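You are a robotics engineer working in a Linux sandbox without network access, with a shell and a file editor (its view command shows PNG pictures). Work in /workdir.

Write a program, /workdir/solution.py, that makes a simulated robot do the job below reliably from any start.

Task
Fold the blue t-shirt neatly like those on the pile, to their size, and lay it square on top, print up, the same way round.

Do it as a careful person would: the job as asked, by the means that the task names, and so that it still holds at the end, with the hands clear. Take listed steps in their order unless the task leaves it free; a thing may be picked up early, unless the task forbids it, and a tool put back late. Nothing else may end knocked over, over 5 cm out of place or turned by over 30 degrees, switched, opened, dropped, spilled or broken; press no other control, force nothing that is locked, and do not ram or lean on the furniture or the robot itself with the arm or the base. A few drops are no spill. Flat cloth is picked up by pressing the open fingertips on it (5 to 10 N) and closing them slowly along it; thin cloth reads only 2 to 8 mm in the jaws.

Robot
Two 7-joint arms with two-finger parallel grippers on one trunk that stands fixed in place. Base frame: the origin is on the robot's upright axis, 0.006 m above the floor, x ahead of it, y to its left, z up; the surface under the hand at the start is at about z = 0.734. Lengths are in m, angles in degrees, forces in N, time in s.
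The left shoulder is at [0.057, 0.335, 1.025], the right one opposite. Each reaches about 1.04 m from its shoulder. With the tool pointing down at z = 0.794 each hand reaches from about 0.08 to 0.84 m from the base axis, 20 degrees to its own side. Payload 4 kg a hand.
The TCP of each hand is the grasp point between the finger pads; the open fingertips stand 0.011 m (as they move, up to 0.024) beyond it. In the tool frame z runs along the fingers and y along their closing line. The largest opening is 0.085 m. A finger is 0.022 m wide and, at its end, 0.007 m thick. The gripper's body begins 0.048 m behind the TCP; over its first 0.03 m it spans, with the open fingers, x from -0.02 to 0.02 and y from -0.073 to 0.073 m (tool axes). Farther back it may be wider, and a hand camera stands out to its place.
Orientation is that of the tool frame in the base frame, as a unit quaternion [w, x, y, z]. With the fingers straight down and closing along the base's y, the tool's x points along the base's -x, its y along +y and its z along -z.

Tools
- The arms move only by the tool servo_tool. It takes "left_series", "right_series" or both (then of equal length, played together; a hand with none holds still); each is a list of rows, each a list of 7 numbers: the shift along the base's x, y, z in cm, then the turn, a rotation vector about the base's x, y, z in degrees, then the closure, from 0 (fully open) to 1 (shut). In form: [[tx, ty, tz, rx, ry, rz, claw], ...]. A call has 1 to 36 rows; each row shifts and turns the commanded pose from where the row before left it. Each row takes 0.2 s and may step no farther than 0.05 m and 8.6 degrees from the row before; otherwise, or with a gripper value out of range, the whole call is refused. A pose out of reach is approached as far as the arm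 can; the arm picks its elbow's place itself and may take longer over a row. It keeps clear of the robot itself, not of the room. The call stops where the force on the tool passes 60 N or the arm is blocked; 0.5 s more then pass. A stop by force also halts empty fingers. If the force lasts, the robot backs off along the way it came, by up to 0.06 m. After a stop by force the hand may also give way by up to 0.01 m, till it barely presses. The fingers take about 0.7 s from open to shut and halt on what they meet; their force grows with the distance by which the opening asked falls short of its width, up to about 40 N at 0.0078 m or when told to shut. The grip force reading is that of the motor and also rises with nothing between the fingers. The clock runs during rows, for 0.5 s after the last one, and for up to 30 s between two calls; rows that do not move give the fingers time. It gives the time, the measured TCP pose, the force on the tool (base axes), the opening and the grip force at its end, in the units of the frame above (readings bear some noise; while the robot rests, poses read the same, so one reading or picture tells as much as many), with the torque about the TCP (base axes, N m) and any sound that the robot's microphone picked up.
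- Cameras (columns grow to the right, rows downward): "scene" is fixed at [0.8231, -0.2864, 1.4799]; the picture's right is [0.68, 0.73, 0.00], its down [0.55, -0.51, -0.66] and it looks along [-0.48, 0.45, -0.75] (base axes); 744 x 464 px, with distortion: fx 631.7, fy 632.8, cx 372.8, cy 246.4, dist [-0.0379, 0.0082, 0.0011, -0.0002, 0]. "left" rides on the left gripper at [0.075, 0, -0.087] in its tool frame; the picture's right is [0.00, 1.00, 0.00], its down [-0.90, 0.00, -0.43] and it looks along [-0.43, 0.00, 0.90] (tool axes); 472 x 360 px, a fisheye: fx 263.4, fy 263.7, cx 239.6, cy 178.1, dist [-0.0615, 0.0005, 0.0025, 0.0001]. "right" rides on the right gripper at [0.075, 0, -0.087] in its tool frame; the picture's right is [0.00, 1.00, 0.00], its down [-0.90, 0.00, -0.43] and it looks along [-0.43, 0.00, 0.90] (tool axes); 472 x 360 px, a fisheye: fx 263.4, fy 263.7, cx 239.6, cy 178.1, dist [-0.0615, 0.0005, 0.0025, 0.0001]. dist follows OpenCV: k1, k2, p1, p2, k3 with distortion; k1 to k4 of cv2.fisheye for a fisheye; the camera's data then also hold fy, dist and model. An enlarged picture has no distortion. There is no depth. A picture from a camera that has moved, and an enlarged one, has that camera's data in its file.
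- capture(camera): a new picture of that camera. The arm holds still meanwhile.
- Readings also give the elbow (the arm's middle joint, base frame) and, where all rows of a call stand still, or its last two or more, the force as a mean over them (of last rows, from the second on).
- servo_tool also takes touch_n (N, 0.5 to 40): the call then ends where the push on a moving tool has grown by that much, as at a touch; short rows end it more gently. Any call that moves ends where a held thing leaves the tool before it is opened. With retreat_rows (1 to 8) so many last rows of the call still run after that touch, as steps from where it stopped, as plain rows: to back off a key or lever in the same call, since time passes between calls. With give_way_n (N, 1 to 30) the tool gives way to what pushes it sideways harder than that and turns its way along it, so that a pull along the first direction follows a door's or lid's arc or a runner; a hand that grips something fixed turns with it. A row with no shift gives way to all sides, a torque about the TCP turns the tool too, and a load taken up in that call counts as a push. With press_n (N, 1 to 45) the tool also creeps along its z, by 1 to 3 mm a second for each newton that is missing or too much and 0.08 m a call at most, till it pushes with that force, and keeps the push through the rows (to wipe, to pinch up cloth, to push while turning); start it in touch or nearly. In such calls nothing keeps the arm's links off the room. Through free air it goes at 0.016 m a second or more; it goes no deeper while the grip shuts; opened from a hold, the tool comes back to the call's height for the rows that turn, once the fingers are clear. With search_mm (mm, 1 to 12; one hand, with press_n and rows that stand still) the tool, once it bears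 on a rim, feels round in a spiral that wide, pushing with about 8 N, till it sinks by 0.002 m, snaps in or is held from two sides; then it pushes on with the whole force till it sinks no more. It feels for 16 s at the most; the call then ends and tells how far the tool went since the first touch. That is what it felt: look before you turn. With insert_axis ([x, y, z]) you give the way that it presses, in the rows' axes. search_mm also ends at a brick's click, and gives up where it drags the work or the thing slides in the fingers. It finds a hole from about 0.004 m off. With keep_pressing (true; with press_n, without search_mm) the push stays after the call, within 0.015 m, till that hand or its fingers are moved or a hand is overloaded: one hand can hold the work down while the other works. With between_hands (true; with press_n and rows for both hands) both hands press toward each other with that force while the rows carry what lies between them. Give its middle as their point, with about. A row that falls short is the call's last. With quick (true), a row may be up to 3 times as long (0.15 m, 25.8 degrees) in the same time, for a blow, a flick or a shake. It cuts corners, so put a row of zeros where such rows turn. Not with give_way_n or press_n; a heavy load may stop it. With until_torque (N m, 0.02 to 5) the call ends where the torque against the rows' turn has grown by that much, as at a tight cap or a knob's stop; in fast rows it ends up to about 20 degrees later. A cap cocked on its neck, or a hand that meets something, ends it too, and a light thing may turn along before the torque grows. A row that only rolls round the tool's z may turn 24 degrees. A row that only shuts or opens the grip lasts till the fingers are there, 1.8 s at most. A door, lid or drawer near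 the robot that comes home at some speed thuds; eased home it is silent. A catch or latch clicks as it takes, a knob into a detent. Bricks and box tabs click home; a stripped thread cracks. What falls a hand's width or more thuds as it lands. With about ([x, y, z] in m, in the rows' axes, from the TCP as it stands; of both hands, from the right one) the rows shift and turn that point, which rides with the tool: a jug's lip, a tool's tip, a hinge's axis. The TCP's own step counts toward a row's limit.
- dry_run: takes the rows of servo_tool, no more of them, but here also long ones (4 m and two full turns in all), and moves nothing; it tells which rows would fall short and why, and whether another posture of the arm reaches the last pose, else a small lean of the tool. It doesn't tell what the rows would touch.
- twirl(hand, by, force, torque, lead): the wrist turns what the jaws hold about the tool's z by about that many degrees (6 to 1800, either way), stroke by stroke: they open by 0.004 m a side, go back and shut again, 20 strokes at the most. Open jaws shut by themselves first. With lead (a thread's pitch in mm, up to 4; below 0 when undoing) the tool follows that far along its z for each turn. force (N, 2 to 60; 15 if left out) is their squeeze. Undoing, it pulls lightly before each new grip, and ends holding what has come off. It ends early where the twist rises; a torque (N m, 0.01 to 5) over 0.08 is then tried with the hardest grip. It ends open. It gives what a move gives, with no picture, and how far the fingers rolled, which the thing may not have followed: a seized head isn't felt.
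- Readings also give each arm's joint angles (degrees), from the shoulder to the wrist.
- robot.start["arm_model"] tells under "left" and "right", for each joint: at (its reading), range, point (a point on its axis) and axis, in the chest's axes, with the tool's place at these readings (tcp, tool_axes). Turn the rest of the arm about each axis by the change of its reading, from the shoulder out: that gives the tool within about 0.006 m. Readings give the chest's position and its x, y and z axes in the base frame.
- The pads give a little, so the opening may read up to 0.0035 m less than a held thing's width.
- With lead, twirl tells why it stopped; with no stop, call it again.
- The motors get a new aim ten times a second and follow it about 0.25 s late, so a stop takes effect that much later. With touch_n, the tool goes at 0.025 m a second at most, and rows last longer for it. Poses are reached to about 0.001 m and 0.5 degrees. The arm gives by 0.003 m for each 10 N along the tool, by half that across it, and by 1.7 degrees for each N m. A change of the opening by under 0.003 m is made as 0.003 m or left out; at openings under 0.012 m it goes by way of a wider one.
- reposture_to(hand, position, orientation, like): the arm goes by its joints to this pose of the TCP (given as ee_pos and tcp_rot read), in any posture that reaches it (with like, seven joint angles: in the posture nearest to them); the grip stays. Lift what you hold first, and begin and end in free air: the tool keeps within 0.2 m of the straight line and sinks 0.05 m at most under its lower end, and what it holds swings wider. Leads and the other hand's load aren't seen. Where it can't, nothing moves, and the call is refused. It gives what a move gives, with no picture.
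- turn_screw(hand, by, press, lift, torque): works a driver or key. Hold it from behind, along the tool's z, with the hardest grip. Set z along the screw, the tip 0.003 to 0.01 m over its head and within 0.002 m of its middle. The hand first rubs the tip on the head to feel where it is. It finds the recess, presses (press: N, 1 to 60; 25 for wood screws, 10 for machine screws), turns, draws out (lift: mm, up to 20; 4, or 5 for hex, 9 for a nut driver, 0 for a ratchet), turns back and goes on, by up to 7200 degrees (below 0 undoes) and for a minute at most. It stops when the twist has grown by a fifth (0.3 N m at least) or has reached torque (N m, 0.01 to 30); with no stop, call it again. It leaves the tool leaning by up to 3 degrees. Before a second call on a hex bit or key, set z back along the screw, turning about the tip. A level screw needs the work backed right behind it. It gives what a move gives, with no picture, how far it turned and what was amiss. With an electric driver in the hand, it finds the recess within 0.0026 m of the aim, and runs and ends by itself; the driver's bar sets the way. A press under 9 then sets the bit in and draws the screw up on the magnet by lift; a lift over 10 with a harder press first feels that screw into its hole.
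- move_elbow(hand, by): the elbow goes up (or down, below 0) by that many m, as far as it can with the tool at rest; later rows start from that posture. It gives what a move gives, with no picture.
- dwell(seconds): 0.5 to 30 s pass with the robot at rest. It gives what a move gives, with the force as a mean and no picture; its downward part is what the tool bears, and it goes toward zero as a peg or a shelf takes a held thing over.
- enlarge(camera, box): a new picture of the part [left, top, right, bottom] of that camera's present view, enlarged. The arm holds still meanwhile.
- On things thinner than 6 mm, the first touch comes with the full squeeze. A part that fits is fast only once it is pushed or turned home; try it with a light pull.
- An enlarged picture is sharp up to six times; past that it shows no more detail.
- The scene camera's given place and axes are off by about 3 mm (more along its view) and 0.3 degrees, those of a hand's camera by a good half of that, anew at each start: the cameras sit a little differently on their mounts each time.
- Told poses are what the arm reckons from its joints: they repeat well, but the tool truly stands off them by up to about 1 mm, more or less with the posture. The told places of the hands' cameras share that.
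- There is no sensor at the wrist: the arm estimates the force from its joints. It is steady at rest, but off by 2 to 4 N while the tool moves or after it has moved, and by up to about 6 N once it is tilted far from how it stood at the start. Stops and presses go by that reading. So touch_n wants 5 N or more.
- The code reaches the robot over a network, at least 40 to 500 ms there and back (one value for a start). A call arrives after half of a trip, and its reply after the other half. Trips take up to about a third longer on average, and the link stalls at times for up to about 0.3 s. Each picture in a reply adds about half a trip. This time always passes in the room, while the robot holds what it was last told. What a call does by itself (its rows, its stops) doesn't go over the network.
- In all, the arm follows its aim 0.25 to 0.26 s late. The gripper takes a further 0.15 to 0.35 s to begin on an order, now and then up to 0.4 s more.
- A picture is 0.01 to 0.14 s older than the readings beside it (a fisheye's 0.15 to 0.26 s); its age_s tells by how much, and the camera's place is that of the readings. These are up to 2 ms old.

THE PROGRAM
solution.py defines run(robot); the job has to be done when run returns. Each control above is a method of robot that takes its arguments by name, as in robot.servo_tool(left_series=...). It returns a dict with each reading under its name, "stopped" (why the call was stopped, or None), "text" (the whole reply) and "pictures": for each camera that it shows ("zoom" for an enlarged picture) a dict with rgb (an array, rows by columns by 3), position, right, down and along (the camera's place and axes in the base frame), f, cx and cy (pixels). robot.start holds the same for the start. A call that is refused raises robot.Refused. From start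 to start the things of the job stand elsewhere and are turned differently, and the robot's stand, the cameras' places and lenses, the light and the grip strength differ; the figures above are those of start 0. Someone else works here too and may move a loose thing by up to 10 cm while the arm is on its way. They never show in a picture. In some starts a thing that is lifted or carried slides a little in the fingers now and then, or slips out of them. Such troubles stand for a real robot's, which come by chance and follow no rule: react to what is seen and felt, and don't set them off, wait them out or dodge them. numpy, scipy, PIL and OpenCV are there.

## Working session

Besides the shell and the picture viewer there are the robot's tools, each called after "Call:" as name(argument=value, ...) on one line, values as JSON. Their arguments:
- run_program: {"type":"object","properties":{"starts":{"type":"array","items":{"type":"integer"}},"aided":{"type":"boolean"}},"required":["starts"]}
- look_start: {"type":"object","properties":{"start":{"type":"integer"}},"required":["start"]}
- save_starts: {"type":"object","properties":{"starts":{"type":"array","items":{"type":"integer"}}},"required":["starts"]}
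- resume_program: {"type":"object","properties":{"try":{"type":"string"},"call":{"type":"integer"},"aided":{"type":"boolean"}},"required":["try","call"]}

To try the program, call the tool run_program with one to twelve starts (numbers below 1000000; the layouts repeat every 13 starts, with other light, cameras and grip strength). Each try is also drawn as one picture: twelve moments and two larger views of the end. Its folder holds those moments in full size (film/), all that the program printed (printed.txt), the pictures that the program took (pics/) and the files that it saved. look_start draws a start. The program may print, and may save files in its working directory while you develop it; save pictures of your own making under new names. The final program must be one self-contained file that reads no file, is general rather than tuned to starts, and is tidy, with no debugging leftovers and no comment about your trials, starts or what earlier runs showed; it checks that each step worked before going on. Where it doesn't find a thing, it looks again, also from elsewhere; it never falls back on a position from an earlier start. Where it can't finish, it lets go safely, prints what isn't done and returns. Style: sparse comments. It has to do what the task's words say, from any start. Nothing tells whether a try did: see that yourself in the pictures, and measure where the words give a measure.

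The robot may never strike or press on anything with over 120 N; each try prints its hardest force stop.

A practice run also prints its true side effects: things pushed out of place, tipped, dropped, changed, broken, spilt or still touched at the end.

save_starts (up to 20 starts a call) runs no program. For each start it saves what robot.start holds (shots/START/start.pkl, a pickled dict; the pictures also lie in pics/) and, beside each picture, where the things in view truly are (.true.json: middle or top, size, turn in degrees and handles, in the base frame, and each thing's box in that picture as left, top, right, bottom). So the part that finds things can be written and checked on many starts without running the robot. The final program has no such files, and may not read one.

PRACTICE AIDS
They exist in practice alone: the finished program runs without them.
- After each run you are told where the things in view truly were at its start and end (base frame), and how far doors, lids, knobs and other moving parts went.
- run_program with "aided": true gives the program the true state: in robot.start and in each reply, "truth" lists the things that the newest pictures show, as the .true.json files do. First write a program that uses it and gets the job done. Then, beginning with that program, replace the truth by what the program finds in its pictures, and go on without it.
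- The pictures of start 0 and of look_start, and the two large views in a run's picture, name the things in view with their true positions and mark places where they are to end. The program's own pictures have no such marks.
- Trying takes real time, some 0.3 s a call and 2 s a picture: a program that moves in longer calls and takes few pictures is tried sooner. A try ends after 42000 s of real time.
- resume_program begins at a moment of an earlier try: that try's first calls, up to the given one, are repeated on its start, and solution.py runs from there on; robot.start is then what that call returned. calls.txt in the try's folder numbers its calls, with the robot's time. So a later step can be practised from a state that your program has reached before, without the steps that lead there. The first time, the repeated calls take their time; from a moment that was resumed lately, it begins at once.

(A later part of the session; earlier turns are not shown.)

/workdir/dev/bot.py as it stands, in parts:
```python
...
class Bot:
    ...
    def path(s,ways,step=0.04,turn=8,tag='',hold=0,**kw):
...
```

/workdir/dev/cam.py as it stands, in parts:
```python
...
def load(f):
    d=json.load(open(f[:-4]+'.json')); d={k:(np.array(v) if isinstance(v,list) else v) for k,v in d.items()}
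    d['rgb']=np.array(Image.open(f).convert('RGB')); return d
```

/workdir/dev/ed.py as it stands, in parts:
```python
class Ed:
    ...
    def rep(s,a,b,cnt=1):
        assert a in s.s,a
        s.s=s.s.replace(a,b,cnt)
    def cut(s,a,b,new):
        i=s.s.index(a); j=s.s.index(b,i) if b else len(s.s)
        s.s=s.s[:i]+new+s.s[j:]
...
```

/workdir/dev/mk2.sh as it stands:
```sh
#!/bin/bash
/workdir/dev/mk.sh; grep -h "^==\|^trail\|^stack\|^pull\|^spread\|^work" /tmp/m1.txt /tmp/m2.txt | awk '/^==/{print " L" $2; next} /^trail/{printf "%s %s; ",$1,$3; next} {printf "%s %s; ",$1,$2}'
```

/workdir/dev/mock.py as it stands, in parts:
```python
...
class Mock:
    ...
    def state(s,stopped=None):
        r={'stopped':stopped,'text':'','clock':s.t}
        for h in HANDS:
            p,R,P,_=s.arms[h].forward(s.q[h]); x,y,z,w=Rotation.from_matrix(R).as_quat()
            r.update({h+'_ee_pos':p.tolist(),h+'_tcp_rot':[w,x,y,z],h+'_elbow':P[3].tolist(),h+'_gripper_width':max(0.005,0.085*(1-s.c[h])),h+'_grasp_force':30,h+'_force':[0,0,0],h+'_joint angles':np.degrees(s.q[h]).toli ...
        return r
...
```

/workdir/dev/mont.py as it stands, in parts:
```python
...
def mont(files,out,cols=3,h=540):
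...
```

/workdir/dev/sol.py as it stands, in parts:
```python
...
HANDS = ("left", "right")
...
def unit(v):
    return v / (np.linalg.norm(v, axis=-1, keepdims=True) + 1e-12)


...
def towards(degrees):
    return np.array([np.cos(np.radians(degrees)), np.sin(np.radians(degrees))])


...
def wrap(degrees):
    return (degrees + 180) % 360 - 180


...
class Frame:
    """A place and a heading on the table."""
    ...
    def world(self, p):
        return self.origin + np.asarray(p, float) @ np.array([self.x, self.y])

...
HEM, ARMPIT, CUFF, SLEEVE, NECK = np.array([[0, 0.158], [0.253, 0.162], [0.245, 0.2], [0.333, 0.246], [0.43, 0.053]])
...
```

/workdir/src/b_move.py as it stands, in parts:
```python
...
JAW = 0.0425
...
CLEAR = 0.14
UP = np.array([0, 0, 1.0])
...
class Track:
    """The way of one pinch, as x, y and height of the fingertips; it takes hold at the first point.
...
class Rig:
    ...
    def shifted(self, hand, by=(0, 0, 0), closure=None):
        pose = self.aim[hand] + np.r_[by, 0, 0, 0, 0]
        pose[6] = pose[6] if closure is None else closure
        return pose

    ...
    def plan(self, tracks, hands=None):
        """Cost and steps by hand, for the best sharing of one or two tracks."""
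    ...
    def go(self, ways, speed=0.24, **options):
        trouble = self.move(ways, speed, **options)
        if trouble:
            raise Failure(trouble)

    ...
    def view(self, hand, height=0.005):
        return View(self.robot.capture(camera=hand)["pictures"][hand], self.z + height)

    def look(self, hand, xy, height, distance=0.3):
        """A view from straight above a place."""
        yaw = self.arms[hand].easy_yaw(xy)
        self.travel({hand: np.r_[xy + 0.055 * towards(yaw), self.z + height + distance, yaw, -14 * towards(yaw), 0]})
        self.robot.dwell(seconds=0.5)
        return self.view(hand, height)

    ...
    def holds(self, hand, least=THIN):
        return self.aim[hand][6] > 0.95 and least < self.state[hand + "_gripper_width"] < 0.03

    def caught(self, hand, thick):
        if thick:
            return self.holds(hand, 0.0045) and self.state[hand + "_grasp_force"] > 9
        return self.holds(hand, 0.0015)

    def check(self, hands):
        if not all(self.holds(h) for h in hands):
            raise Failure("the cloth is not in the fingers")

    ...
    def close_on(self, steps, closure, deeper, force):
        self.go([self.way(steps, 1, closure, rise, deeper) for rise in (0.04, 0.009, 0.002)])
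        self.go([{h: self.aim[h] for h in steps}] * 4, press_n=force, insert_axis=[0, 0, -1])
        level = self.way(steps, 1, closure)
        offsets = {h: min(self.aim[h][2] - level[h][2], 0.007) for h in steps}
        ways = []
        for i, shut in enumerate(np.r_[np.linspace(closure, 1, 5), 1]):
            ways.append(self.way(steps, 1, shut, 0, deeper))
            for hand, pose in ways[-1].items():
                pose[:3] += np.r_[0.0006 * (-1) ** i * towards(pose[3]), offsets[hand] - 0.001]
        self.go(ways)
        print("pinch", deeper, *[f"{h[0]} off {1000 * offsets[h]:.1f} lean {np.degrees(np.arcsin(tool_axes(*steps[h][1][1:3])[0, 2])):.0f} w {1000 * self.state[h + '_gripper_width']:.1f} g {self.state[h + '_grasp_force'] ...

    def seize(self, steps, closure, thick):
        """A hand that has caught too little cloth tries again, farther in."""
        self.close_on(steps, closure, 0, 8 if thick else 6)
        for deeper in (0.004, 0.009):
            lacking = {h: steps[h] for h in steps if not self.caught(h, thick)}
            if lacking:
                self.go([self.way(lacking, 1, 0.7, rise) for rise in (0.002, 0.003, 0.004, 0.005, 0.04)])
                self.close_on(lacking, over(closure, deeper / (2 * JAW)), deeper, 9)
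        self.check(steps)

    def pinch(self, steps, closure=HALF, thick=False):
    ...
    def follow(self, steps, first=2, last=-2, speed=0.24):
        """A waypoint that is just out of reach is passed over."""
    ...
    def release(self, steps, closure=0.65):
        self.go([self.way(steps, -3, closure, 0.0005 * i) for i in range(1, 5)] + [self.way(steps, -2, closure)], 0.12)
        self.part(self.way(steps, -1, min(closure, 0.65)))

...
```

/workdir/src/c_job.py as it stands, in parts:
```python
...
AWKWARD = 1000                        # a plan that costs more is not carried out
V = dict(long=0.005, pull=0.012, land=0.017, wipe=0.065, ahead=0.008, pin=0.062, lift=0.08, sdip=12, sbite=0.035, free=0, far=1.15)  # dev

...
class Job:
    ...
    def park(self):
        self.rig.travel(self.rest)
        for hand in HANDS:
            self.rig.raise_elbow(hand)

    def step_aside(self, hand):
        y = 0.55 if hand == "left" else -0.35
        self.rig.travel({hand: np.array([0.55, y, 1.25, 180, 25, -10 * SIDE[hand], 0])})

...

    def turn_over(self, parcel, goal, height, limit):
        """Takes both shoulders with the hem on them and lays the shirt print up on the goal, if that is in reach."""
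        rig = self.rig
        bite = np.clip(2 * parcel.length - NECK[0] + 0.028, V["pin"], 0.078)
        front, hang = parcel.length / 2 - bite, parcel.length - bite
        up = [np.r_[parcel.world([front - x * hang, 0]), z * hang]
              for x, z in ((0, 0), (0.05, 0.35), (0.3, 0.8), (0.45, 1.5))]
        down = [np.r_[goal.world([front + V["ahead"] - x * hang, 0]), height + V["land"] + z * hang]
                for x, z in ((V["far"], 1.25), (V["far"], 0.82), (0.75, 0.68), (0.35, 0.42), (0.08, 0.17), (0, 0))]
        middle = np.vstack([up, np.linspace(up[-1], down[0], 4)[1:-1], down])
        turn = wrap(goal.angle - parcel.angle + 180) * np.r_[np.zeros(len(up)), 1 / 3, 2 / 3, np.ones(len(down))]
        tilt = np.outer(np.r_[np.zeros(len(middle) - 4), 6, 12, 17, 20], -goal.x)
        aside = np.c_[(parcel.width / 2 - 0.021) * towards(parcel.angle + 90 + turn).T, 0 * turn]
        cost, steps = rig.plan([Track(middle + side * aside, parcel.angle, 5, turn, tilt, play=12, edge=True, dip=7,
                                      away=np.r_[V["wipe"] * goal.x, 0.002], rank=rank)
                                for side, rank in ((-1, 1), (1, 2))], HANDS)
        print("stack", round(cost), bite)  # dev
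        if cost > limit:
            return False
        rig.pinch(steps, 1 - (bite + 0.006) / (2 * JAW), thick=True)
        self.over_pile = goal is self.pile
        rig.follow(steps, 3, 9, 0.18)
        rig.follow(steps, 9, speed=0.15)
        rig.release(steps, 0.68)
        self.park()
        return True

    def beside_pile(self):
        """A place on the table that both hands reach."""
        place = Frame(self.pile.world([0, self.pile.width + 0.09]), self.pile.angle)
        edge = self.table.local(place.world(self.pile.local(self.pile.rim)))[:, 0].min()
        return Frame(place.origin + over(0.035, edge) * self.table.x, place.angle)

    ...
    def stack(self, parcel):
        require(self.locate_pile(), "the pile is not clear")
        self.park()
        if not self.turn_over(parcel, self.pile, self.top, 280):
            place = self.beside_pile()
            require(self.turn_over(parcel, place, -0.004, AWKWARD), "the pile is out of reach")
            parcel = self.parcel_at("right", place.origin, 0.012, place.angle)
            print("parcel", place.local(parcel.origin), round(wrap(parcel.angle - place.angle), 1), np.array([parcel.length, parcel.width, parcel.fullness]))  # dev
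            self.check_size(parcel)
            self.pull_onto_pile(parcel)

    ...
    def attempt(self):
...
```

```bash
cd /workdir; grep -v "cap right\|cap scene\|^ \|Trace" runs/019_start350/log.txt | cut -c1-190; cat dev/mont.py | head -20; python3 - <<'EOF'
import sys,glob; sys.path.insert(0,'dev')
from mont import mont; import numpy as np; from PIL import Image
fs=sorted(glob.glob('runs/019_start350/caps/*.png'))[:12]
mont([np.array(Image.open(f).convert('RGB')) for f in fs],'v/m.png',3,380)
EOF
```

```text
stack 36 0.07629953114199053
#1 turn_over/pinch/travel t=323.0 real=4 L[ 0.451 -0.135  0.853] F[-1  2 -1] w84.8 g0 q0,-54 R[ 0.601 -0.124  0.997] F[-1  1 -2] w84.8 g0 q-15,-20 e-0.28 
#2 turn_over/pinch t=324.6 real=6 R[ 0.601 -0.124  0.997] F[ 0  1 -1] w84.8 g0 q-15,-20 e-0.28 
#3 turn_over/pinch/wrapped/seize/close_on t=326.1 real=18 L[ 0.452 -0.136  0.753] F[ 1  2 -1] w84.8 g0 q1,-56 e-0.28 
#4 turn_over/pinch/wrapped/seize/close_on t=328.0 real=64 L[ 0.452 -0.138  0.748] F[-2  2  7] w83.5 g4 q1,-55 e-0.28 
#5 turn_over/pinch/wrapped/seize/close_on t=331.2 real=154 L[ 0.454 -0.095  0.763] F[ 1  0 20] w7.9 g34 q2,-54 e-0.28 
pinch 0 l off -2.0 lean 1 w 7.9 g 34
#6 turn_over/pinch/wrapped t=332.4 real=189 e-0.28 
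#7 cap left turn_over/pinch/wrapped ([[0.486, -0.098, 0.758], [0.548, -0.114, 0.74], [0.474, -0.059, 0.739], [0.568, -0.057, 0.743]], [0.513, -0.129, 0.748], 0.26)
#10 turn_over/pinch t=334.7 real=257 L[ 0.449 -0.09   0.765] F[ 2  1 10] w7.6 g33 q6,-60 e-0.28 
#11 turn_over/pinch/wrapped/seize/close_on t=336.8 real=315 R[ 0.6   -0.126  0.752] F[0 0 0] w85.1 g0 q-15,-19 e-0.28 
#12 turn_over/pinch/wrapped/seize/close_on t=338.7 real=373 R[ 0.6   -0.126  0.748] F[-2 -1  8] w83.5 g4 q-14,-19 e-0.28 
#13 turn_over/pinch/wrapped/seize/close_on t=341.2 real=453 R[ 0.601 -0.081  0.761] F[-4  1 15] w9.2 g15 q-15,-21 e-0.26 
pinch 0 r off -1.6 lean -0 w 9.2 g 15
#14 turn_over/pinch/wrapped t=342.4 real=501 e-0.26 
#15 cap left turn_over/pinch/wrapped ([[0.482, -0.092, 0.766], [0.555, -0.095, 0.761], [0.473, -0.057, 0.74], [0.568, -0.054, 0.739]], [0.517, -0.108, 0.754], 0.23)
#18 turn_over/wrapped/follow t=349.7 real=756 L[ 0.55  -0.21   1.006] F[-2  0 -1] w7.3 g31 q-17,37 R[ 0.549 -0.361  1.009] F[-1  2  0] w6.9 g19 q8,-85 e-0.33 
#19 turn_over/wrapped t=350.8 real=800 e-0.33 
#20 cap left turn_over/wrapped ([[0.551, -0.25, 1.0], [0.551, -0.307, 1.01], [0.563, -0.232, 0.941], [0.554, -0.332, 0.943]], [0.53, -0.274, 0.994], 0.09)
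#23 turn_over/wrapped/follow t=355.2 real=964 L[ 0.732 -0.224  0.813] F[-2 -1  0] w7.3 g31 q-9,36 R[ 0.735 -0.375  0.812] F[-1  0 -1] w6.9 g19 q9,-86 e-0.35 
#24 turn_over/wrapped t=356.3 real=1031 e-0.35 
#25 cap left turn_over/wrapped ([[0.734, -0.264, 0.812], [0.748, -0.324, 0.812], [0.725, -0.242, 0.78], [0.7, -0.342, 0.785]], [0.718, -0.29, 0.801], 0.22)
#28 turn_over/release t=359.8 real=1185 L[ 0.792 -0.227  0.82 ] F[-3  3  0] w27.1 g0 q-3,32 R[ 0.796 -0.38   0.815] F[-1  0 -2] w26.7 g0 q9,-86 e-0.35 
#29 turn_over/release/part t=361.6 real=1230 L[ 0.791 -0.196  0.944] F[-1 -1  0] w30.0 g0 q-5,32 R[ 0.793 -0.409  0.953] F[-1  1 -1] w30.0 g0 q9,-84 e-0.36 
#30 turn_over/park/travel t=365.4 real=1234 L[0.491 0.08  1.269] F[ 0  1 -2] w85.1 g0 q3,-34 R[ 0.5  -0.25  1.27] F[-1  0  0] w85.1 g0 q-10,-14 e-0.33 
#31 inspect/parcel_at/step_aside/travel t=367.5 real=1236 L[0.549 0.551 1.25 ] F[-2  0 -1] w85.1 g0 q25,38 R[ 0.499 -0.25   1.27 ] F[-1  0 -2] w85.1 g0 q-10,-14 e-0.33 
#32 inspect/parcel_at/look/travel t=369.4 real=1237 L[0.55  0.55  1.249] F[-2  0 -1] w85.1 g0 q25,38 R[ 0.633 -0.301  1.082] F[ 0  0 -1] w85.1 g0 q-7,-2 e-0.34 
#33 inspect/parcel_at/look t=370.6 real=1238 e-0.34 
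laid [0.017 0.929 0.    0.022 0.012]
#35 inspect/park/travel t=373.3 real=1241 L[0.489 0.079 1.27 ] F[-2  1 -3] w85.1 g0 q3,-35 R[ 0.499 -0.249  1.271] F[-1  1 -1] w85.1 g0 q-10,-14 e-0.33 
<run_path>.Failure: the shirt is not square on the pile
import sys
from PIL import Image, ImageDraw
def mont(files,out,cols=3,h=540):
    ims=[Image.open(f).convert('RGB') if isinstance(f,str) else Image.fromarray(f) for f in files]
    ims=[i.resize((int(i.width*h/i.height),h),Image.LANCZOS) for i in ims]
    w=max(i.width for i in ims); rows=(len(ims)+cols-1)//cols
    W=Image.new('RGB',(w*min(cols,len(ims)),h*rows))
    for k,i in enumerate(ims):
        if isinstance(files[k],str): ImageDraw.Draw(i).text((3,3),files[k].replace('runs/','').replace('pics/',''),fill=(0,255,0))
        W.paste(i,(k%cols*w,k//cols*h))
    W.save(out)
if __name__=='__main__':
    mont(sys.argv[3:],'/workdir/v/m.png',int(sys.argv[1]),int(sys.argv[2]))
```

View /workdir/v/m.png

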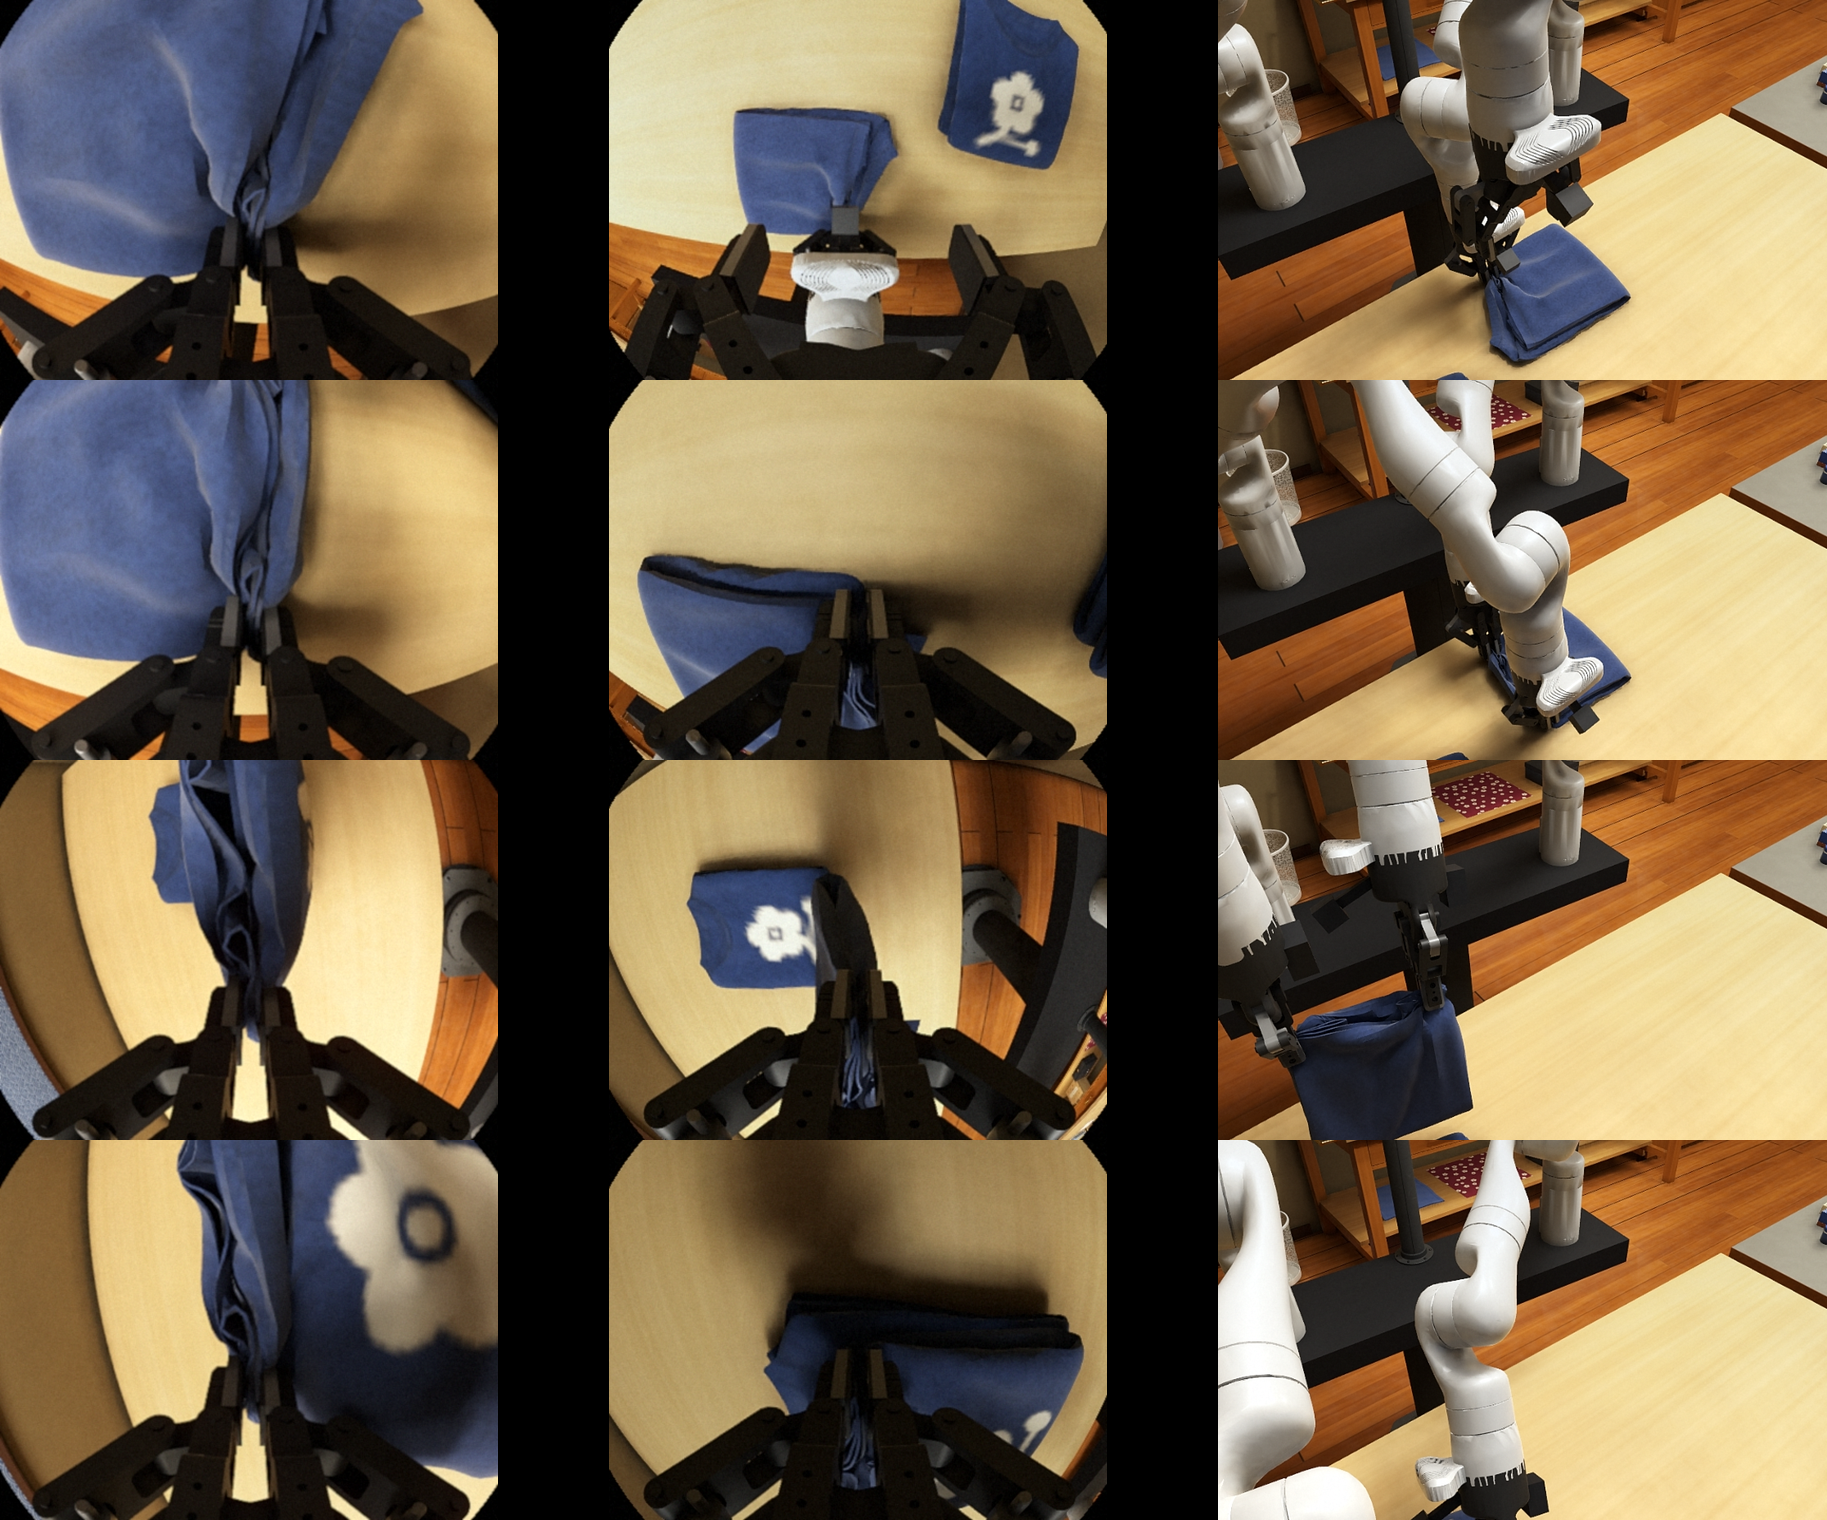

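```bash
cd /workdir && cat > dev/t10.py <<'EOF'
import sys,glob,json,re; sys.path.insert(0,'/workdir/dev')
import numpy as np
mm=lambda a:str((1000*np.array(a)).round().astype(int).tolist()).replace(' ','')
for f in sys.argv[1:]:
    j=json.load(open(f)); t=[t for t in json.loads(j['truth']) or [] if 'neck' in t]
    if t: t=t[0]; print(f[-14:],mm(t['centre']),mm(t['corners']),'N',mm(t['neck']),t['top_z'])
EOF
python3 dev/t10.py runs/018_start350/caps/117_left.json runs/019_start350/caps/*left.json runs/019_start350/caps/034_right.json; python3 - <<'EOF'
import sys,glob; sys.path.insert(0,'dev')
from mont import mont; from top import top; import numpy as np
ims=[top('runs/018_start350/caps/117_left.png',0.16,0.0007,c=np.array([0.53,-0.05]),dz=0.012)]
for f in ('007_left','008_right','015_left','016_right'): ims.append(top(f'runs/019_start350/caps/{f}.png',0.16,0.0007,c=np.array([0.53,-0.05]),dz=0.012))
for f in ('025_left','026_right','034_right'): ims.append(top(f'runs/019_start350/caps/{f}.png',0.16,0.0007,c=np.array([0.688,-0.302]),dz=0.06))
mont(ims,'v/m.png',4,440)
EOF
```

```text
/117_left.json [519,-29,743] [[437,-148,736],[613,-138,737],[608,74,739],[421,64,743]] N [527,-150,734] 0.772
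/007_left.json [518,-27,743] [[429,-91,733],[604,-141,743],[608,74,740],[421,65,741]] N [513,-129,748] 0.764
/015_left.json [517,-23,744] [[429,-91,733],[590,-114,740],[608,74,739],[421,68,740]] N [517,-108,754] 0.77
/020_left.json [561,-284,915] [[519,-345,996],[583,-383,846],[608,-202,845],[551,-191,994]] N [530,-274,994] 1.019
/025_left.json [684,-290,787] [[585,-376,784],[740,-381,778],[758,-209,785],[605,-188,783]] N [718,-290,801] 0.822
034_right.json [694,-290,786] [[591,-377,790],[796,-373,788],[804,-222,780],[608,-190,791]] N [797,-299,775] 0.812
```

View /workdir/v/m.png

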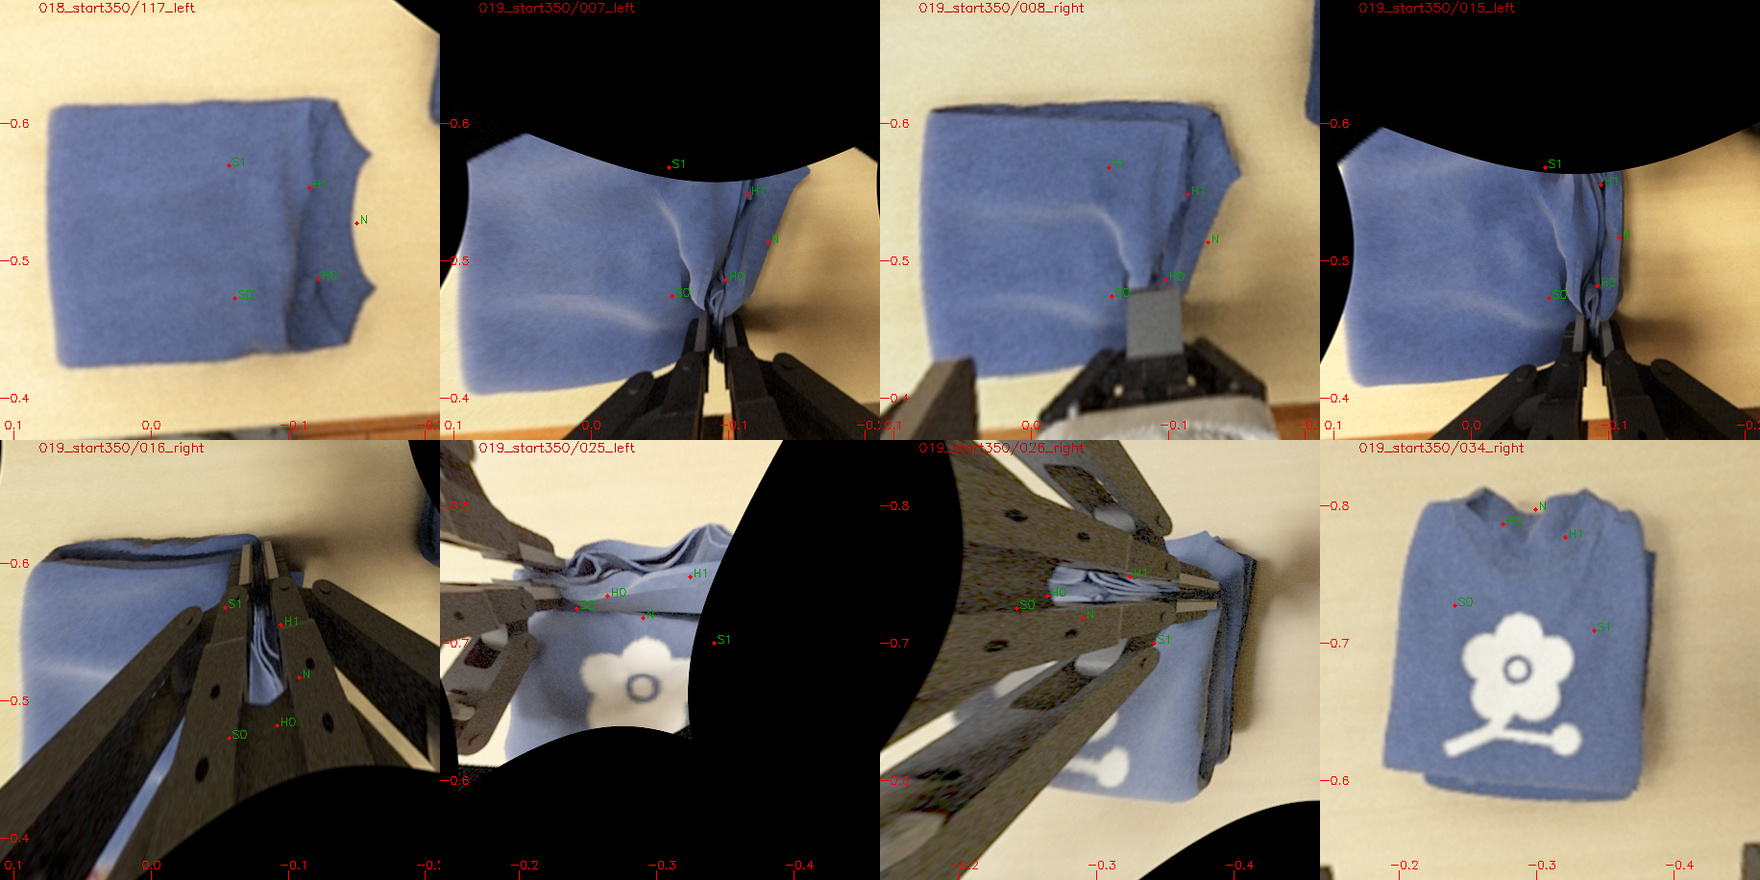

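```bash
cd /workdir && cat > /tmp/ed5.py <<'EOF'
from ed import Ed
with Ed('b_move.py') as e:
    e.cut('    def caught(self','    def check(self','')
    e.rep('if not self.caught(h, thick)}','if not self.holds(h, 0.004 if thick else 0.0015)}')
    e.rep('''        self.go(ways)
        print("pinch"''','''        self.go(ways)
        if any(self.state[h + "_gripper_width"] > 0.009 for h in steps):
            self.go([{h: self.shifted(h, 0.002 * UP) for h in steps}] * 3)
        print("pinch"''')
with Ed('c_job.py') as e:
    e.rep('long=0.005','long=0.003')
    e.cut('    def turn_over(self','    def beside_pile','''    def plan_carry(self, parcel, bite, goal, height, short):
        """Up, round, down before the goal and on over it. What the left hand falls short, the right one drags."""
        front, hang, half = parcel.length / 2 - bite, parcel.length - bite, parcel.width / 2 - 0.021
        drag = short * unit(front * goal.x - half * goal.y)
        # The first pinch draws cloth to its side; the goal and the second pinch allow for that.
        goal = Frame(goal.world([0, -0.005]) - drag, goal.angle + 2.5)
        up = [np.r_[parcel.world([front - x * hang, 0]), z * hang]
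              for x, z in ((0, 0), (0.05, 0.35), (0.3, 0.8), (0.45, 1.5))]
        down = [np.r_[goal.world([front - x * hang, 0]), height + V["land"] + z * hang]
                for x, z in ((1.1, 1.25), (1.1, 0.82), (0.75, 0.68), (0.35, 0.42), (0.08, 0.17), (0, 0))]
        middle = np.vstack([up, np.linspace(up[-1], down[0], 4)[1:-1], down])
        turn = wrap(goal.angle - parcel.angle + 180) * np.r_[np.zeros(len(up)), 1 / 3, 2 / 3, np.ones(len(down))]
        tilt = np.r_[np.zeros(len(middle) - 4), 6, 12, 17, 20]
        aside = np.c_[half * towards(parcel.angle + 90 + turn).T, 0 * turn]
        left, right, wipe = middle - aside, middle + aside, np.r_[V["wipe"] * goal.x, 0.002]
        right[0, :2] -= 0.005 * parcel.y
        if short:
            left[-2:] -= np.r_[0.005 * goal.y, np.interp(short, [0.03, 0.12], [0, 0.8 * height])]
            left = np.vstack([left, left[-1] + wipe + np.outer([0, CLEAR, CLEAR], UP)])
            right = np.vstack([right, right[-1] + np.outer([0, 0, 1], np.r_[drag, 0])])
            turn, tilt = np.pad(turn, (0, 3), "edge"), np.r_[tilt, 20, 20, 10]
        return self.rig.plan([Track(points, parcel.angle, 5, turn, np.outer(tilt, -goal.x), play=12, edge=True, dip=7,
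                                    away=wipe, rank=rank) for rank, points in ((1, left), (2, right))], HANDS)

    def turn_over(self, parcel, goal, height, shorts):
        """Takes both shoulders with the hem on them and lays the shirt print up on the goal, if that is in reach."""
        rig = self.rig
        bite = np.clip(2 * parcel.length - NECK[0] + 0.028, 0.062, 0.078)
        for short in shorts:
            cost, steps = self.plan_carry(parcel, bite, goal, height, short)
            print("stack", round(cost), round(bite, 3), short)  # dev
            if cost < 300:
                break
        else:
            return False
        print(*[f" {h} " + " ".join(f"{y:.0f}({l[0]:.0f},{l[1]:.0f})" for _, y, l, *_ in s) + "\\n" for h, s in steps.items()], end="")  # dev
        rig.pinch(steps, 1 - (bite + 0.006) / (2 * JAW), thick=True)
        self.over_pile = goal is self.pile
        rig.follow(steps, 3, 9, 0.18)
        rig.follow(steps, 9, 14, 0.15)
        if short:
            rig.release({"left": steps.pop("left")[:16]}, 0.68)
            rig.follow(steps, 14, speed=0.08)
        rig.release(steps, 0.68)
        self.park()
        return True

''')
    e.rep('self.turn_over(parcel, self.pile, self.top, 280)','self.turn_over(parcel, self.pile, self.top, V["shorts"])')
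    e.rep('-0.004, AWKWARD)','-0.004, [0])')
    e.rep('free=0','shorts=[0, 0.06, 0.1, 0.14, 0.17, 0.2]')
EOF
PYTHONPATH=dev python3 /tmp/ed5.py; python3 - <<'EOF'
s=open('/workdir/dev/e6.py').read()
s=s[:s.index("    k=n%13")]+'''    k=n%13; j=n//13%6
    if j<3: V.update(shorts=[0],sdip=[7,4,7][j],sbite=[0.035,0.035,0.055][j],lift=[0.04,0.04,0.03][j])
    print(V)
    try: job.attempt()
    except Failure as e: print('FAILED',e); print('FAILED',e,file=robot.out)
    job.step_aside('left'); job.rig.look('right',job.pile.origin+[-0.1,0.06],job.top+0.02); job.rig.view('scene')
'''
open('/workdir/dev/e6.py','w').write(s)
EOF
./build.sh dev/e6.py; time dev/mk2.sh; grep -A2 -h "^stack.* 0.1[47]" /tmp/m2.txt
```

```text
== 0 [0.63 0.23] 256 wall -0.37 fake_run/survey/locate_pile/parcel_at/step_aside/travel0 -0.53 0.018 8
== 1 [0.52 0.  ] 255 wall -0.4 fake_run/fold_in_half/fold/release/part0 -0.59 0.019 7
== 2 [0.59 0.01] 259 wall -0.39 fake_run/stack/turn_over/release/part2 -0.54 0.019 8
== 3 [0.62 0.11] 254 wall -0.37 fake_run/survey/locate_pile/parcel_at/step_aside/travel0 -0.59 0.02 6
== 4 [0.58 0.13] 255 wall -0.43 fake_run/take_back/trail/follow2 -0.54 0.016 6
== 5 [0.58 0.  ] 259 wall -0.4 fake_run/take_back/trail/follow1 -0.62 0.019 7
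== 6 [0.61 0.01] 257 wall -0.37 fake_run/fold_sides/fold_side/fold/park/travel7 -0.67 0.019 7
== 7 [0.72 0.13] 257 wall -0.43 fake_run/take_back/trail/follow3 -0.59 0.018 7
== 8 [0.66 0.05] 259 wall -0.37 fake_run/survey/locate_pile/parcel_at/step_aside/travel0 -0.64 0.019 7
== 9 [0.6  0.17] 255 wall -0.37 fake_run/survey/locate_pile/parcel_at/step_aside/travel0 -0.5 0.017 8
== 10 [0.63 0.  ] 269 wall -0.53 fake_run/stack/turn_over/release3 -0.89 0.018 8
== 11 [ 0.61 -0.  ] 258 wall -0.38 fake_run/stack/turn_over/release/part2 -0.68 0.019 7
== 12 [0.62 0.08] 258 wall -0.37 fake_run/survey/locate_pile/parcel_at/step_aside/travel0 -0.63 0.018 8
spread 24; spread 83; work 4; work 10; work 70; stack 16; trail 36;  L0
spread 47; spread 170; work 2; work 2; work 6; stack 24; trail 16;  L1
spread 22; spread 91; work 1; work 2; work 7; stack 25; trail 17;  L2
spread 17; spread 62; work 2; work 3; work 28; stack 19; trail 26;  L3
spread 17; spread 75; work 2; work 3; work 39; stack 22; trail 24;  L4
spread 24; spread 100; work 1; work 3; work 6; stack 33; trail 22;  L5
spread 22; spread 87; work 2; work 2; work 8; stack 27; trail 17;  L6
spread 26; spread 63; work 5; work 12; work 69; stack 25; trail 35;  L7
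spread 22; spread 68; work 2; work 4; work 10; stack 44; trail 22;  L8
spread 28; spread 103; work 3; work 8; work 26; stack 19; trail 25;  L9
spread 23; spread 86; work 2; work 2; work 9; stack 2488; stack 1140; stack 538; stack 323; stack 241; trail 16;  L10
spread 21; spread 82; work 1; work 3; work 10; stack 68; trail 17;  L11
spread 25; spread 87; work 2; work 4; work 5; stack 37; trail 20;  L12
stack 323 0.062 0.14
stack 241 0.062 0.17
 left 173(4,5) 173(4,7) 173(14,-1) 174(10,-5) 174(8,-10) 175(7,-16) 154(-0,-23) 137(-5,-36) 136(1,-66) 132(2,-63) 129(3,-59) 124(8,-54) 120(13,-51) 116(18,-48) 113(22,-45) 113(23,-47) 107(31,-42) 104(35,-40) 98(42,-44)
  right 183(-0,4) 183(-0,5) 183(-0,7) 183(-3,6) 183(-4,5) 183(-4,5) 162(-1,3) 141(0,1) 120(0,1) 120(1,1) 120(-4,-2) 120(-9,-5) 120(-12,-7) 120(-13,-8) 120(-10,-6) 120(-5,-5) 119(14,0) 119(21,2) 117(27,2)
real	0m51.847s
user	1m32.299s
sys	0m1.028s
```

Call:
run_program(starts=[352,353,356,357,360,363,374,387,400,413,426,439], aided=true)

```text
start 352: the program ran to its end; ended at 371 s after 146 calls; force stops 0; side effects: none; picture: runs/020_start352/film.png
truly, at the start (base frame, m): blue t-shirt middle [0.641, -0.026, 0.769], its own corners (two of the hem, then the upper outer ends) [[0.659, -0.033, 0.744], [0.626, 0.025, 0.745], [0.605, 0.062, 0.749], [0.705, -0.101, 0.744]], the middle of its top edge [0.643, 0.089, 0.745], 24% lying open; folded blue t-shirt middle [0.644, -0.392, 0.774], turned -92.0 degrees; folded blue t-shirt middle [0.654, -0.389, 0.753], turned -95.0 degrees
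truly, at the end (base frame, m): blue t-shirt middle [0.633, -0.388, 0.797], its own corners (two of the hem, then the upper outer ends) [[0.739, -0.359, 0.798], [0.731, -0.434, 0.792], [0.66, -0.358, 0.794], [0.648, -0.437, 0.796]], the middle of its top edge [0.738, -0.372, 0.79], 28% lying open; folded blue t-shirt middle [0.644, -0.392, 0.774], turned -92.0 degrees; folded blue t-shirt middle [0.654, -0.389, 0.753], turned -95.0 degrees

start 353: the program ran to its end; ended at 352 s after 147 calls; force stops 0; side effects: none; picture: runs/020_start353/film.png
truly, at the start (base frame, m): blue t-shirt middle [0.603, -0.016, 0.771], its own corners (two of the hem, then the upper outer ends) [[0.618, -0.027, 0.747], [0.603, 0.038, 0.747], [0.593, 0.079, 0.751], [0.644, -0.106, 0.746]], the middle of its top edge [0.637, 0.094, 0.747], 24% lying open; folded blue t-shirt middle [0.52, -0.366, 0.777], turned -96.0 degrees; folded blue t-shirt middle [0.53, -0.364, 0.755], turned -99.0 degrees
truly, at the end (base frame, m): blue t-shirt middle [0.508, -0.365, 0.8], its own corners (two of the hem, then the upper outer ends) [[0.606, -0.347, 0.799], [0.584, -0.416, 0.794], [0.54, -0.333, 0.799], [0.525, -0.412, 0.804]], the middle of its top edge [0.617, -0.366, 0.79], 27% lying open; folded blue t-shirt middle [0.52, -0.366, 0.777], turned -96.0 degrees; folded blue t-shirt middle [0.53, -0.364, 0.755], turned -99.0 degrees

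start 356: the program ran to its end; ended at 24 s after 7 calls; force stops 0; side effects: none; picture: runs/020_start356/film.png
truly, at the start (base frame, m): blue t-shirt middle [0.641, 0.275, 0.774], its own corners (two of the hem, then the upper outer ends) [[0.659, 0.28, 0.749], [0.598, 0.306, 0.749], [0.558, 0.321, 0.753], [0.738, 0.256, 0.749]], the middle of its top edge [0.571, 0.366, 0.75], 24% lying open
truly, at the end (base frame, m): blue t-shirt middle [0.641, 0.275, 0.774], its own corners (two of the hem, then the upper outer ends) [[0.659, 0.28, 0.749], [0.598, 0.306, 0.749], [0.558, 0.321, 0.753], [0.738, 0.256, 0.749]], the middle of its top edge [0.571, 0.366, 0.75], 24% lying open
FAILED the pile was not found
AttributeError("'NoneType' object has no attribute 'origin'")

start 357: the program ran to its end; ended at 395 s after 147 calls; force stops 0; side effects: none; picture: runs/020_start357/film.png
truly, at the start (base frame, m): blue t-shirt middle [0.589, -0.128, 0.766], its own corners (two of the hem, then the upper outer ends) [[0.602, -0.142, 0.742], [0.598, -0.075, 0.742], [0.595, -0.033, 0.746], [0.614, -0.223, 0.741]], the middle of its top edge [0.641, -0.025, 0.742], 24% lying open; folded blue t-shirt middle [0.52, -0.376, 0.772], turned -87.0 degrees; folded blue t-shirt middle [0.532, -0.367, 0.751], turned -90.0 degrees
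truly, at the end (base frame, m): blue t-shirt middle [0.502, -0.378, 0.796], its own corners (two of the hem, then the upper outer ends) [[0.59, -0.33, 0.788], [0.593, -0.417, 0.795], [0.527, -0.342, 0.787], [0.515, -0.42, 0.795]], the middle of its top edge [0.607, -0.364, 0.787], 27% lying open; folded blue t-shirt middle [0.52, -0.376, 0.772], turned -87.0 degrees; folded blue t-shirt middle [0.532, -0.367, 0.751], turned -90.0 degrees

start 360: the program ran to its end; ended at 370 s after 148 calls; force stops 0; side effects: none; picture: runs/020_start360/film.png
truly, at the start (base frame, m): blue t-shirt middle [0.622, 0.173, 0.757], its own corners (two of the hem, then the upper outer ends) [[0.641, 0.175, 0.732], [0.583, 0.21, 0.732], [0.547, 0.231, 0.736], [0.715, 0.14, 0.732]], the middle of its top edge [0.567, 0.273, 0.733], 24% lying open; folded blue t-shirt middle [0.616, -0.202, 0.762], turned -84.0 degrees; folded blue t-shirt middle [0.625, -0.198, 0.741], turned -86.0 degrees
truly, at the end (base frame, m): blue t-shirt middle [0.597, -0.207, 0.786], its own corners (two of the hem, then the upper outer ends) [[0.68, -0.146, 0.779], [0.704, -0.238, 0.783], [0.602, -0.158, 0.782], [0.617, -0.247, 0.785]], the middle of its top edge [0.699, -0.183, 0.777], 28% lying open; folded blue t-shirt middle [0.616, -0.202, 0.762], turned -84.0 degrees; folded blue t-shirt middle [0.625, -0.198, 0.741], turned -86.0 degrees

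start 363: the program ran to its end; ended at 372 s after 147 calls; force stops 0; side effects: none; picture: runs/020_start363/film.png
truly, at the start (base frame, m): blue t-shirt middle [0.623, -0.055, 0.775], its own corners (two of the hem, then the upper outer ends) [[0.641, -0.062, 0.75], [0.609, -0.003, 0.751], [0.589, 0.034, 0.755], [0.686, -0.131, 0.75]], the middle of its top edge [0.628, 0.06, 0.751], 24% lying open; folded blue t-shirt middle [0.688, -0.301, 0.78], turned -94.0 degrees; folded blue t-shirt middle [0.698, -0.304, 0.759], turned -97.0 degrees
truly, at the end (base frame, m): blue t-shirt middle [0.683, -0.298, 0.803], its own corners (two of the hem, then the upper outer ends) [[0.784, -0.278, 0.801], [0.776, -0.329, 0.801], [0.708, -0.255, 0.8], [0.691, -0.344, 0.804]], the middle of its top edge [0.788, -0.308, 0.796], 27% lying open; folded blue t-shirt middle [0.688, -0.301, 0.78], turned -94.0 degrees; folded blue t-shirt middle [0.698, -0.304, 0.759], turned -97.0 degrees

start 374: the program ran to its end; ended at 425 s after 149 calls; force stops 0; side effects: none; picture: runs/020_start374/film.png
truly, at the start (base frame, m): blue t-shirt middle [0.626, -0.237, 0.772], its own corners (two of the hem, then the upper outer ends) [[0.644, -0.235, 0.747], [0.59, -0.197, 0.747], [0.555, -0.173, 0.751], [0.716, -0.276, 0.747]], the middle of its top edge [0.578, -0.132, 0.748], 24% lying open
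truly, at the end (base frame, m): blue t-shirt middle [0.635, -0.693, 0.78], its own corners (two of the hem, then the upper outer ends) [[0.713, -0.604, 0.783], [0.729, -0.676, 0.807], [0.628, -0.651, 0.759], [0.661, -0.727, 0.803]], the middle of its top edge [0.707, -0.651, 0.802], 24% lying open; folded blue t-shirt middle [0.743, -0.72, 0.777], turned -49.0 degrees; folded blue t-shirt middle [0.741, -0.712, 0.756], turned -52.0 degrees
FAILED the print does not show smoothly on top

start 387: the program ran to its end; ended at 421 s after 148 calls; force stops 0; side effects: none; picture: runs/020_start387/film.png
truly, at the start (base frame, m): blue t-shirt middle [0.626, -0.236, 0.773], its own corners (two of the hem, then the upper outer ends) [[0.644, -0.235, 0.748], [0.59, -0.197, 0.748], [0.555, -0.173, 0.752], [0.716, -0.276, 0.748]], the middle of its top edge [0.578, -0.132, 0.748], 24% lying open; folded blue t-shirt middle [0.642, -0.68, 0.778], turned -62.0 degrees; folded blue t-shirt middle [0.648, -0.674, 0.757], turned -65.0 degrees
truly, at the end (base frame, m): blue t-shirt middle [0.639, -0.678, 0.782], its own corners (two of the hem, then the upper outer ends) [[0.71, -0.606, 0.78], [0.74, -0.681, 0.795], [0.648, -0.635, 0.76], [0.674, -0.702, 0.804]], the middle of its top edge [0.735, -0.636, 0.794], 25% lying open; folded blue t-shirt middle [0.731, -0.725, 0.778], turned -60.0 degrees; folded blue t-shirt middle [0.737, -0.72, 0.757], turned -63.0 degrees
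FAILED the print does not show smoothly on top

start 400: the program ran to its end; ended at 369 s after 155 calls; force stops 0; side effects: none; picture: runs/020_start400/film.png
truly, at the start (base frame, m): blue t-shirt middle [0.626, -0.237, 0.769], its own corners (two of the hem, then the upper outer ends) [[0.644, -0.235, 0.744], [0.59, -0.197, 0.744], [0.555, -0.173, 0.748], [0.716, -0.276, 0.744]], the middle of its top edge [0.578, -0.132, 0.744], 24% lying open; folded blue t-shirt middle [0.641, -0.68, 0.774], turned -62.0 degrees; folded blue t-shirt middle [0.648, -0.674, 0.753], turned -65.0 degrees
truly, at the end (base frame, m): blue t-shirt middle [0.622, -0.683, 0.796], its own corners (two of the hem, then the upper outer ends) [[0.697, -0.583, 0.795], [0.719, -0.653, 0.794], [0.628, -0.64, 0.791], [0.646, -0.728, 0.798]], the middle of its top edge [0.705, -0.64, 0.798], 27% lying open; folded blue t-shirt middle [0.651, -0.693, 0.774], turned -58.0 degrees; folded blue t-shirt middle [0.65, -0.678, 0.753], turned -64.0 degrees
FAILED the print does not show smoothly on top

start 413: the program ran to its end; ended at 435 s after 158 calls; force stops 0; side effects: none; picture: runs/020_start413/film.png
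truly, at the start (base frame, m): blue t-shirt middle [0.626, -0.237, 0.77], its own corners (two of the hem, then the upper outer ends) [[0.644, -0.235, 0.745], [0.59, -0.197, 0.746], [0.555, -0.173, 0.75], [0.716, -0.276, 0.745]], the middle of its top edge [0.578, -0.132, 0.746], 24% lying open; folded blue t-shirt middle [0.641, -0.68, 0.775], turned -62.0 degrees; folded blue t-shirt middle [0.648, -0.674, 0.754], turned -65.0 degrees
truly, at the end (base frame, m): blue t-shirt middle [0.627, -0.666, 0.795], its own corners (two of the hem, then the upper outer ends) [[0.708, -0.589, 0.795], [0.726, -0.662, 0.8], [0.629, -0.622, 0.795], [0.643, -0.701, 0.798]], the middle of its top edge [0.719, -0.629, 0.793], 27% lying open; folded blue t-shirt middle [0.648, -0.692, 0.775], turned -61.0 degrees; folded blue t-shirt middle [0.648, -0.674, 0.754], turned -65.0 degrees
FAILED the shirt is not square on the pile

start 426: the program ran to its end; ended at 362 s after 156 calls; force stops 0; side effects: none; picture: runs/020_start426/film.png
truly, at the start (base frame, m): blue t-shirt middle [0.626, -0.237, 0.766], its own corners (two of the hem, then the upper outer ends) [[0.644, -0.235, 0.742], [0.59, -0.197, 0.742], [0.555, -0.173, 0.746], [0.716, -0.276, 0.741]], the middle of its top edge [0.578, -0.132, 0.742], 24% lying open; folded blue t-shirt middle [0.641, -0.68, 0.772], turned -62.0 degrees; folded blue t-shirt middle [0.648, -0.674, 0.75], turned -65.0 degrees
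truly, at the end (base frame, m): blue t-shirt middle [0.634, -0.677, 0.793], its own corners (two of the hem, then the upper outer ends) [[0.702, -0.604, 0.791], [0.729, -0.678, 0.79], [0.655, -0.647, 0.787], [0.661, -0.709, 0.791]], the middle of its top edge [0.725, -0.632, 0.795], 27% lying open; folded blue t-shirt middle [0.65, -0.698, 0.772], turned -62.0 degrees; folded blue t-shirt middle [0.648, -0.674, 0.75], turned -65.0 degrees
FAILED the print does not show smoothly on top

start 439: the program ran to its end; ended at 372 s after 148 calls; force stops 0; side effects: none; picture: runs/020_start439/film.png
truly, at the start (base frame, m): blue t-shirt middle [0.626, -0.237, 0.774], its own corners (two of the hem, then the upper outer ends) [[0.644, -0.235, 0.75], [0.59, -0.197, 0.75], [0.555, -0.173, 0.754], [0.716, -0.276, 0.749]], the middle of its top edge [0.578, -0.132, 0.75], 24% lying open; folded blue t-shirt middle [0.641, -0.68, 0.78], turned -62.0 degrees; folded blue t-shirt middle [0.648, -0.674, 0.758], turned -65.0 degrees
truly, at the end (base frame, m): blue t-shirt middle [0.64, -0.681, 0.783], its own corners (two of the hem, then the upper outer ends) [[0.72, -0.604, 0.789], [0.732, -0.653, 0.8], [0.647, -0.641, 0.762], [0.643, -0.713, 0.803]], the middle of its top edge [0.722, -0.633, 0.802], 25% lying open; folded blue t-shirt middle [0.731, -0.721, 0.78], turned -60.0 degrees; folded blue t-shirt middle [0.736, -0.715, 0.758], turned -62.0 degrees
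FAILED the print does not show smoothly on top
```

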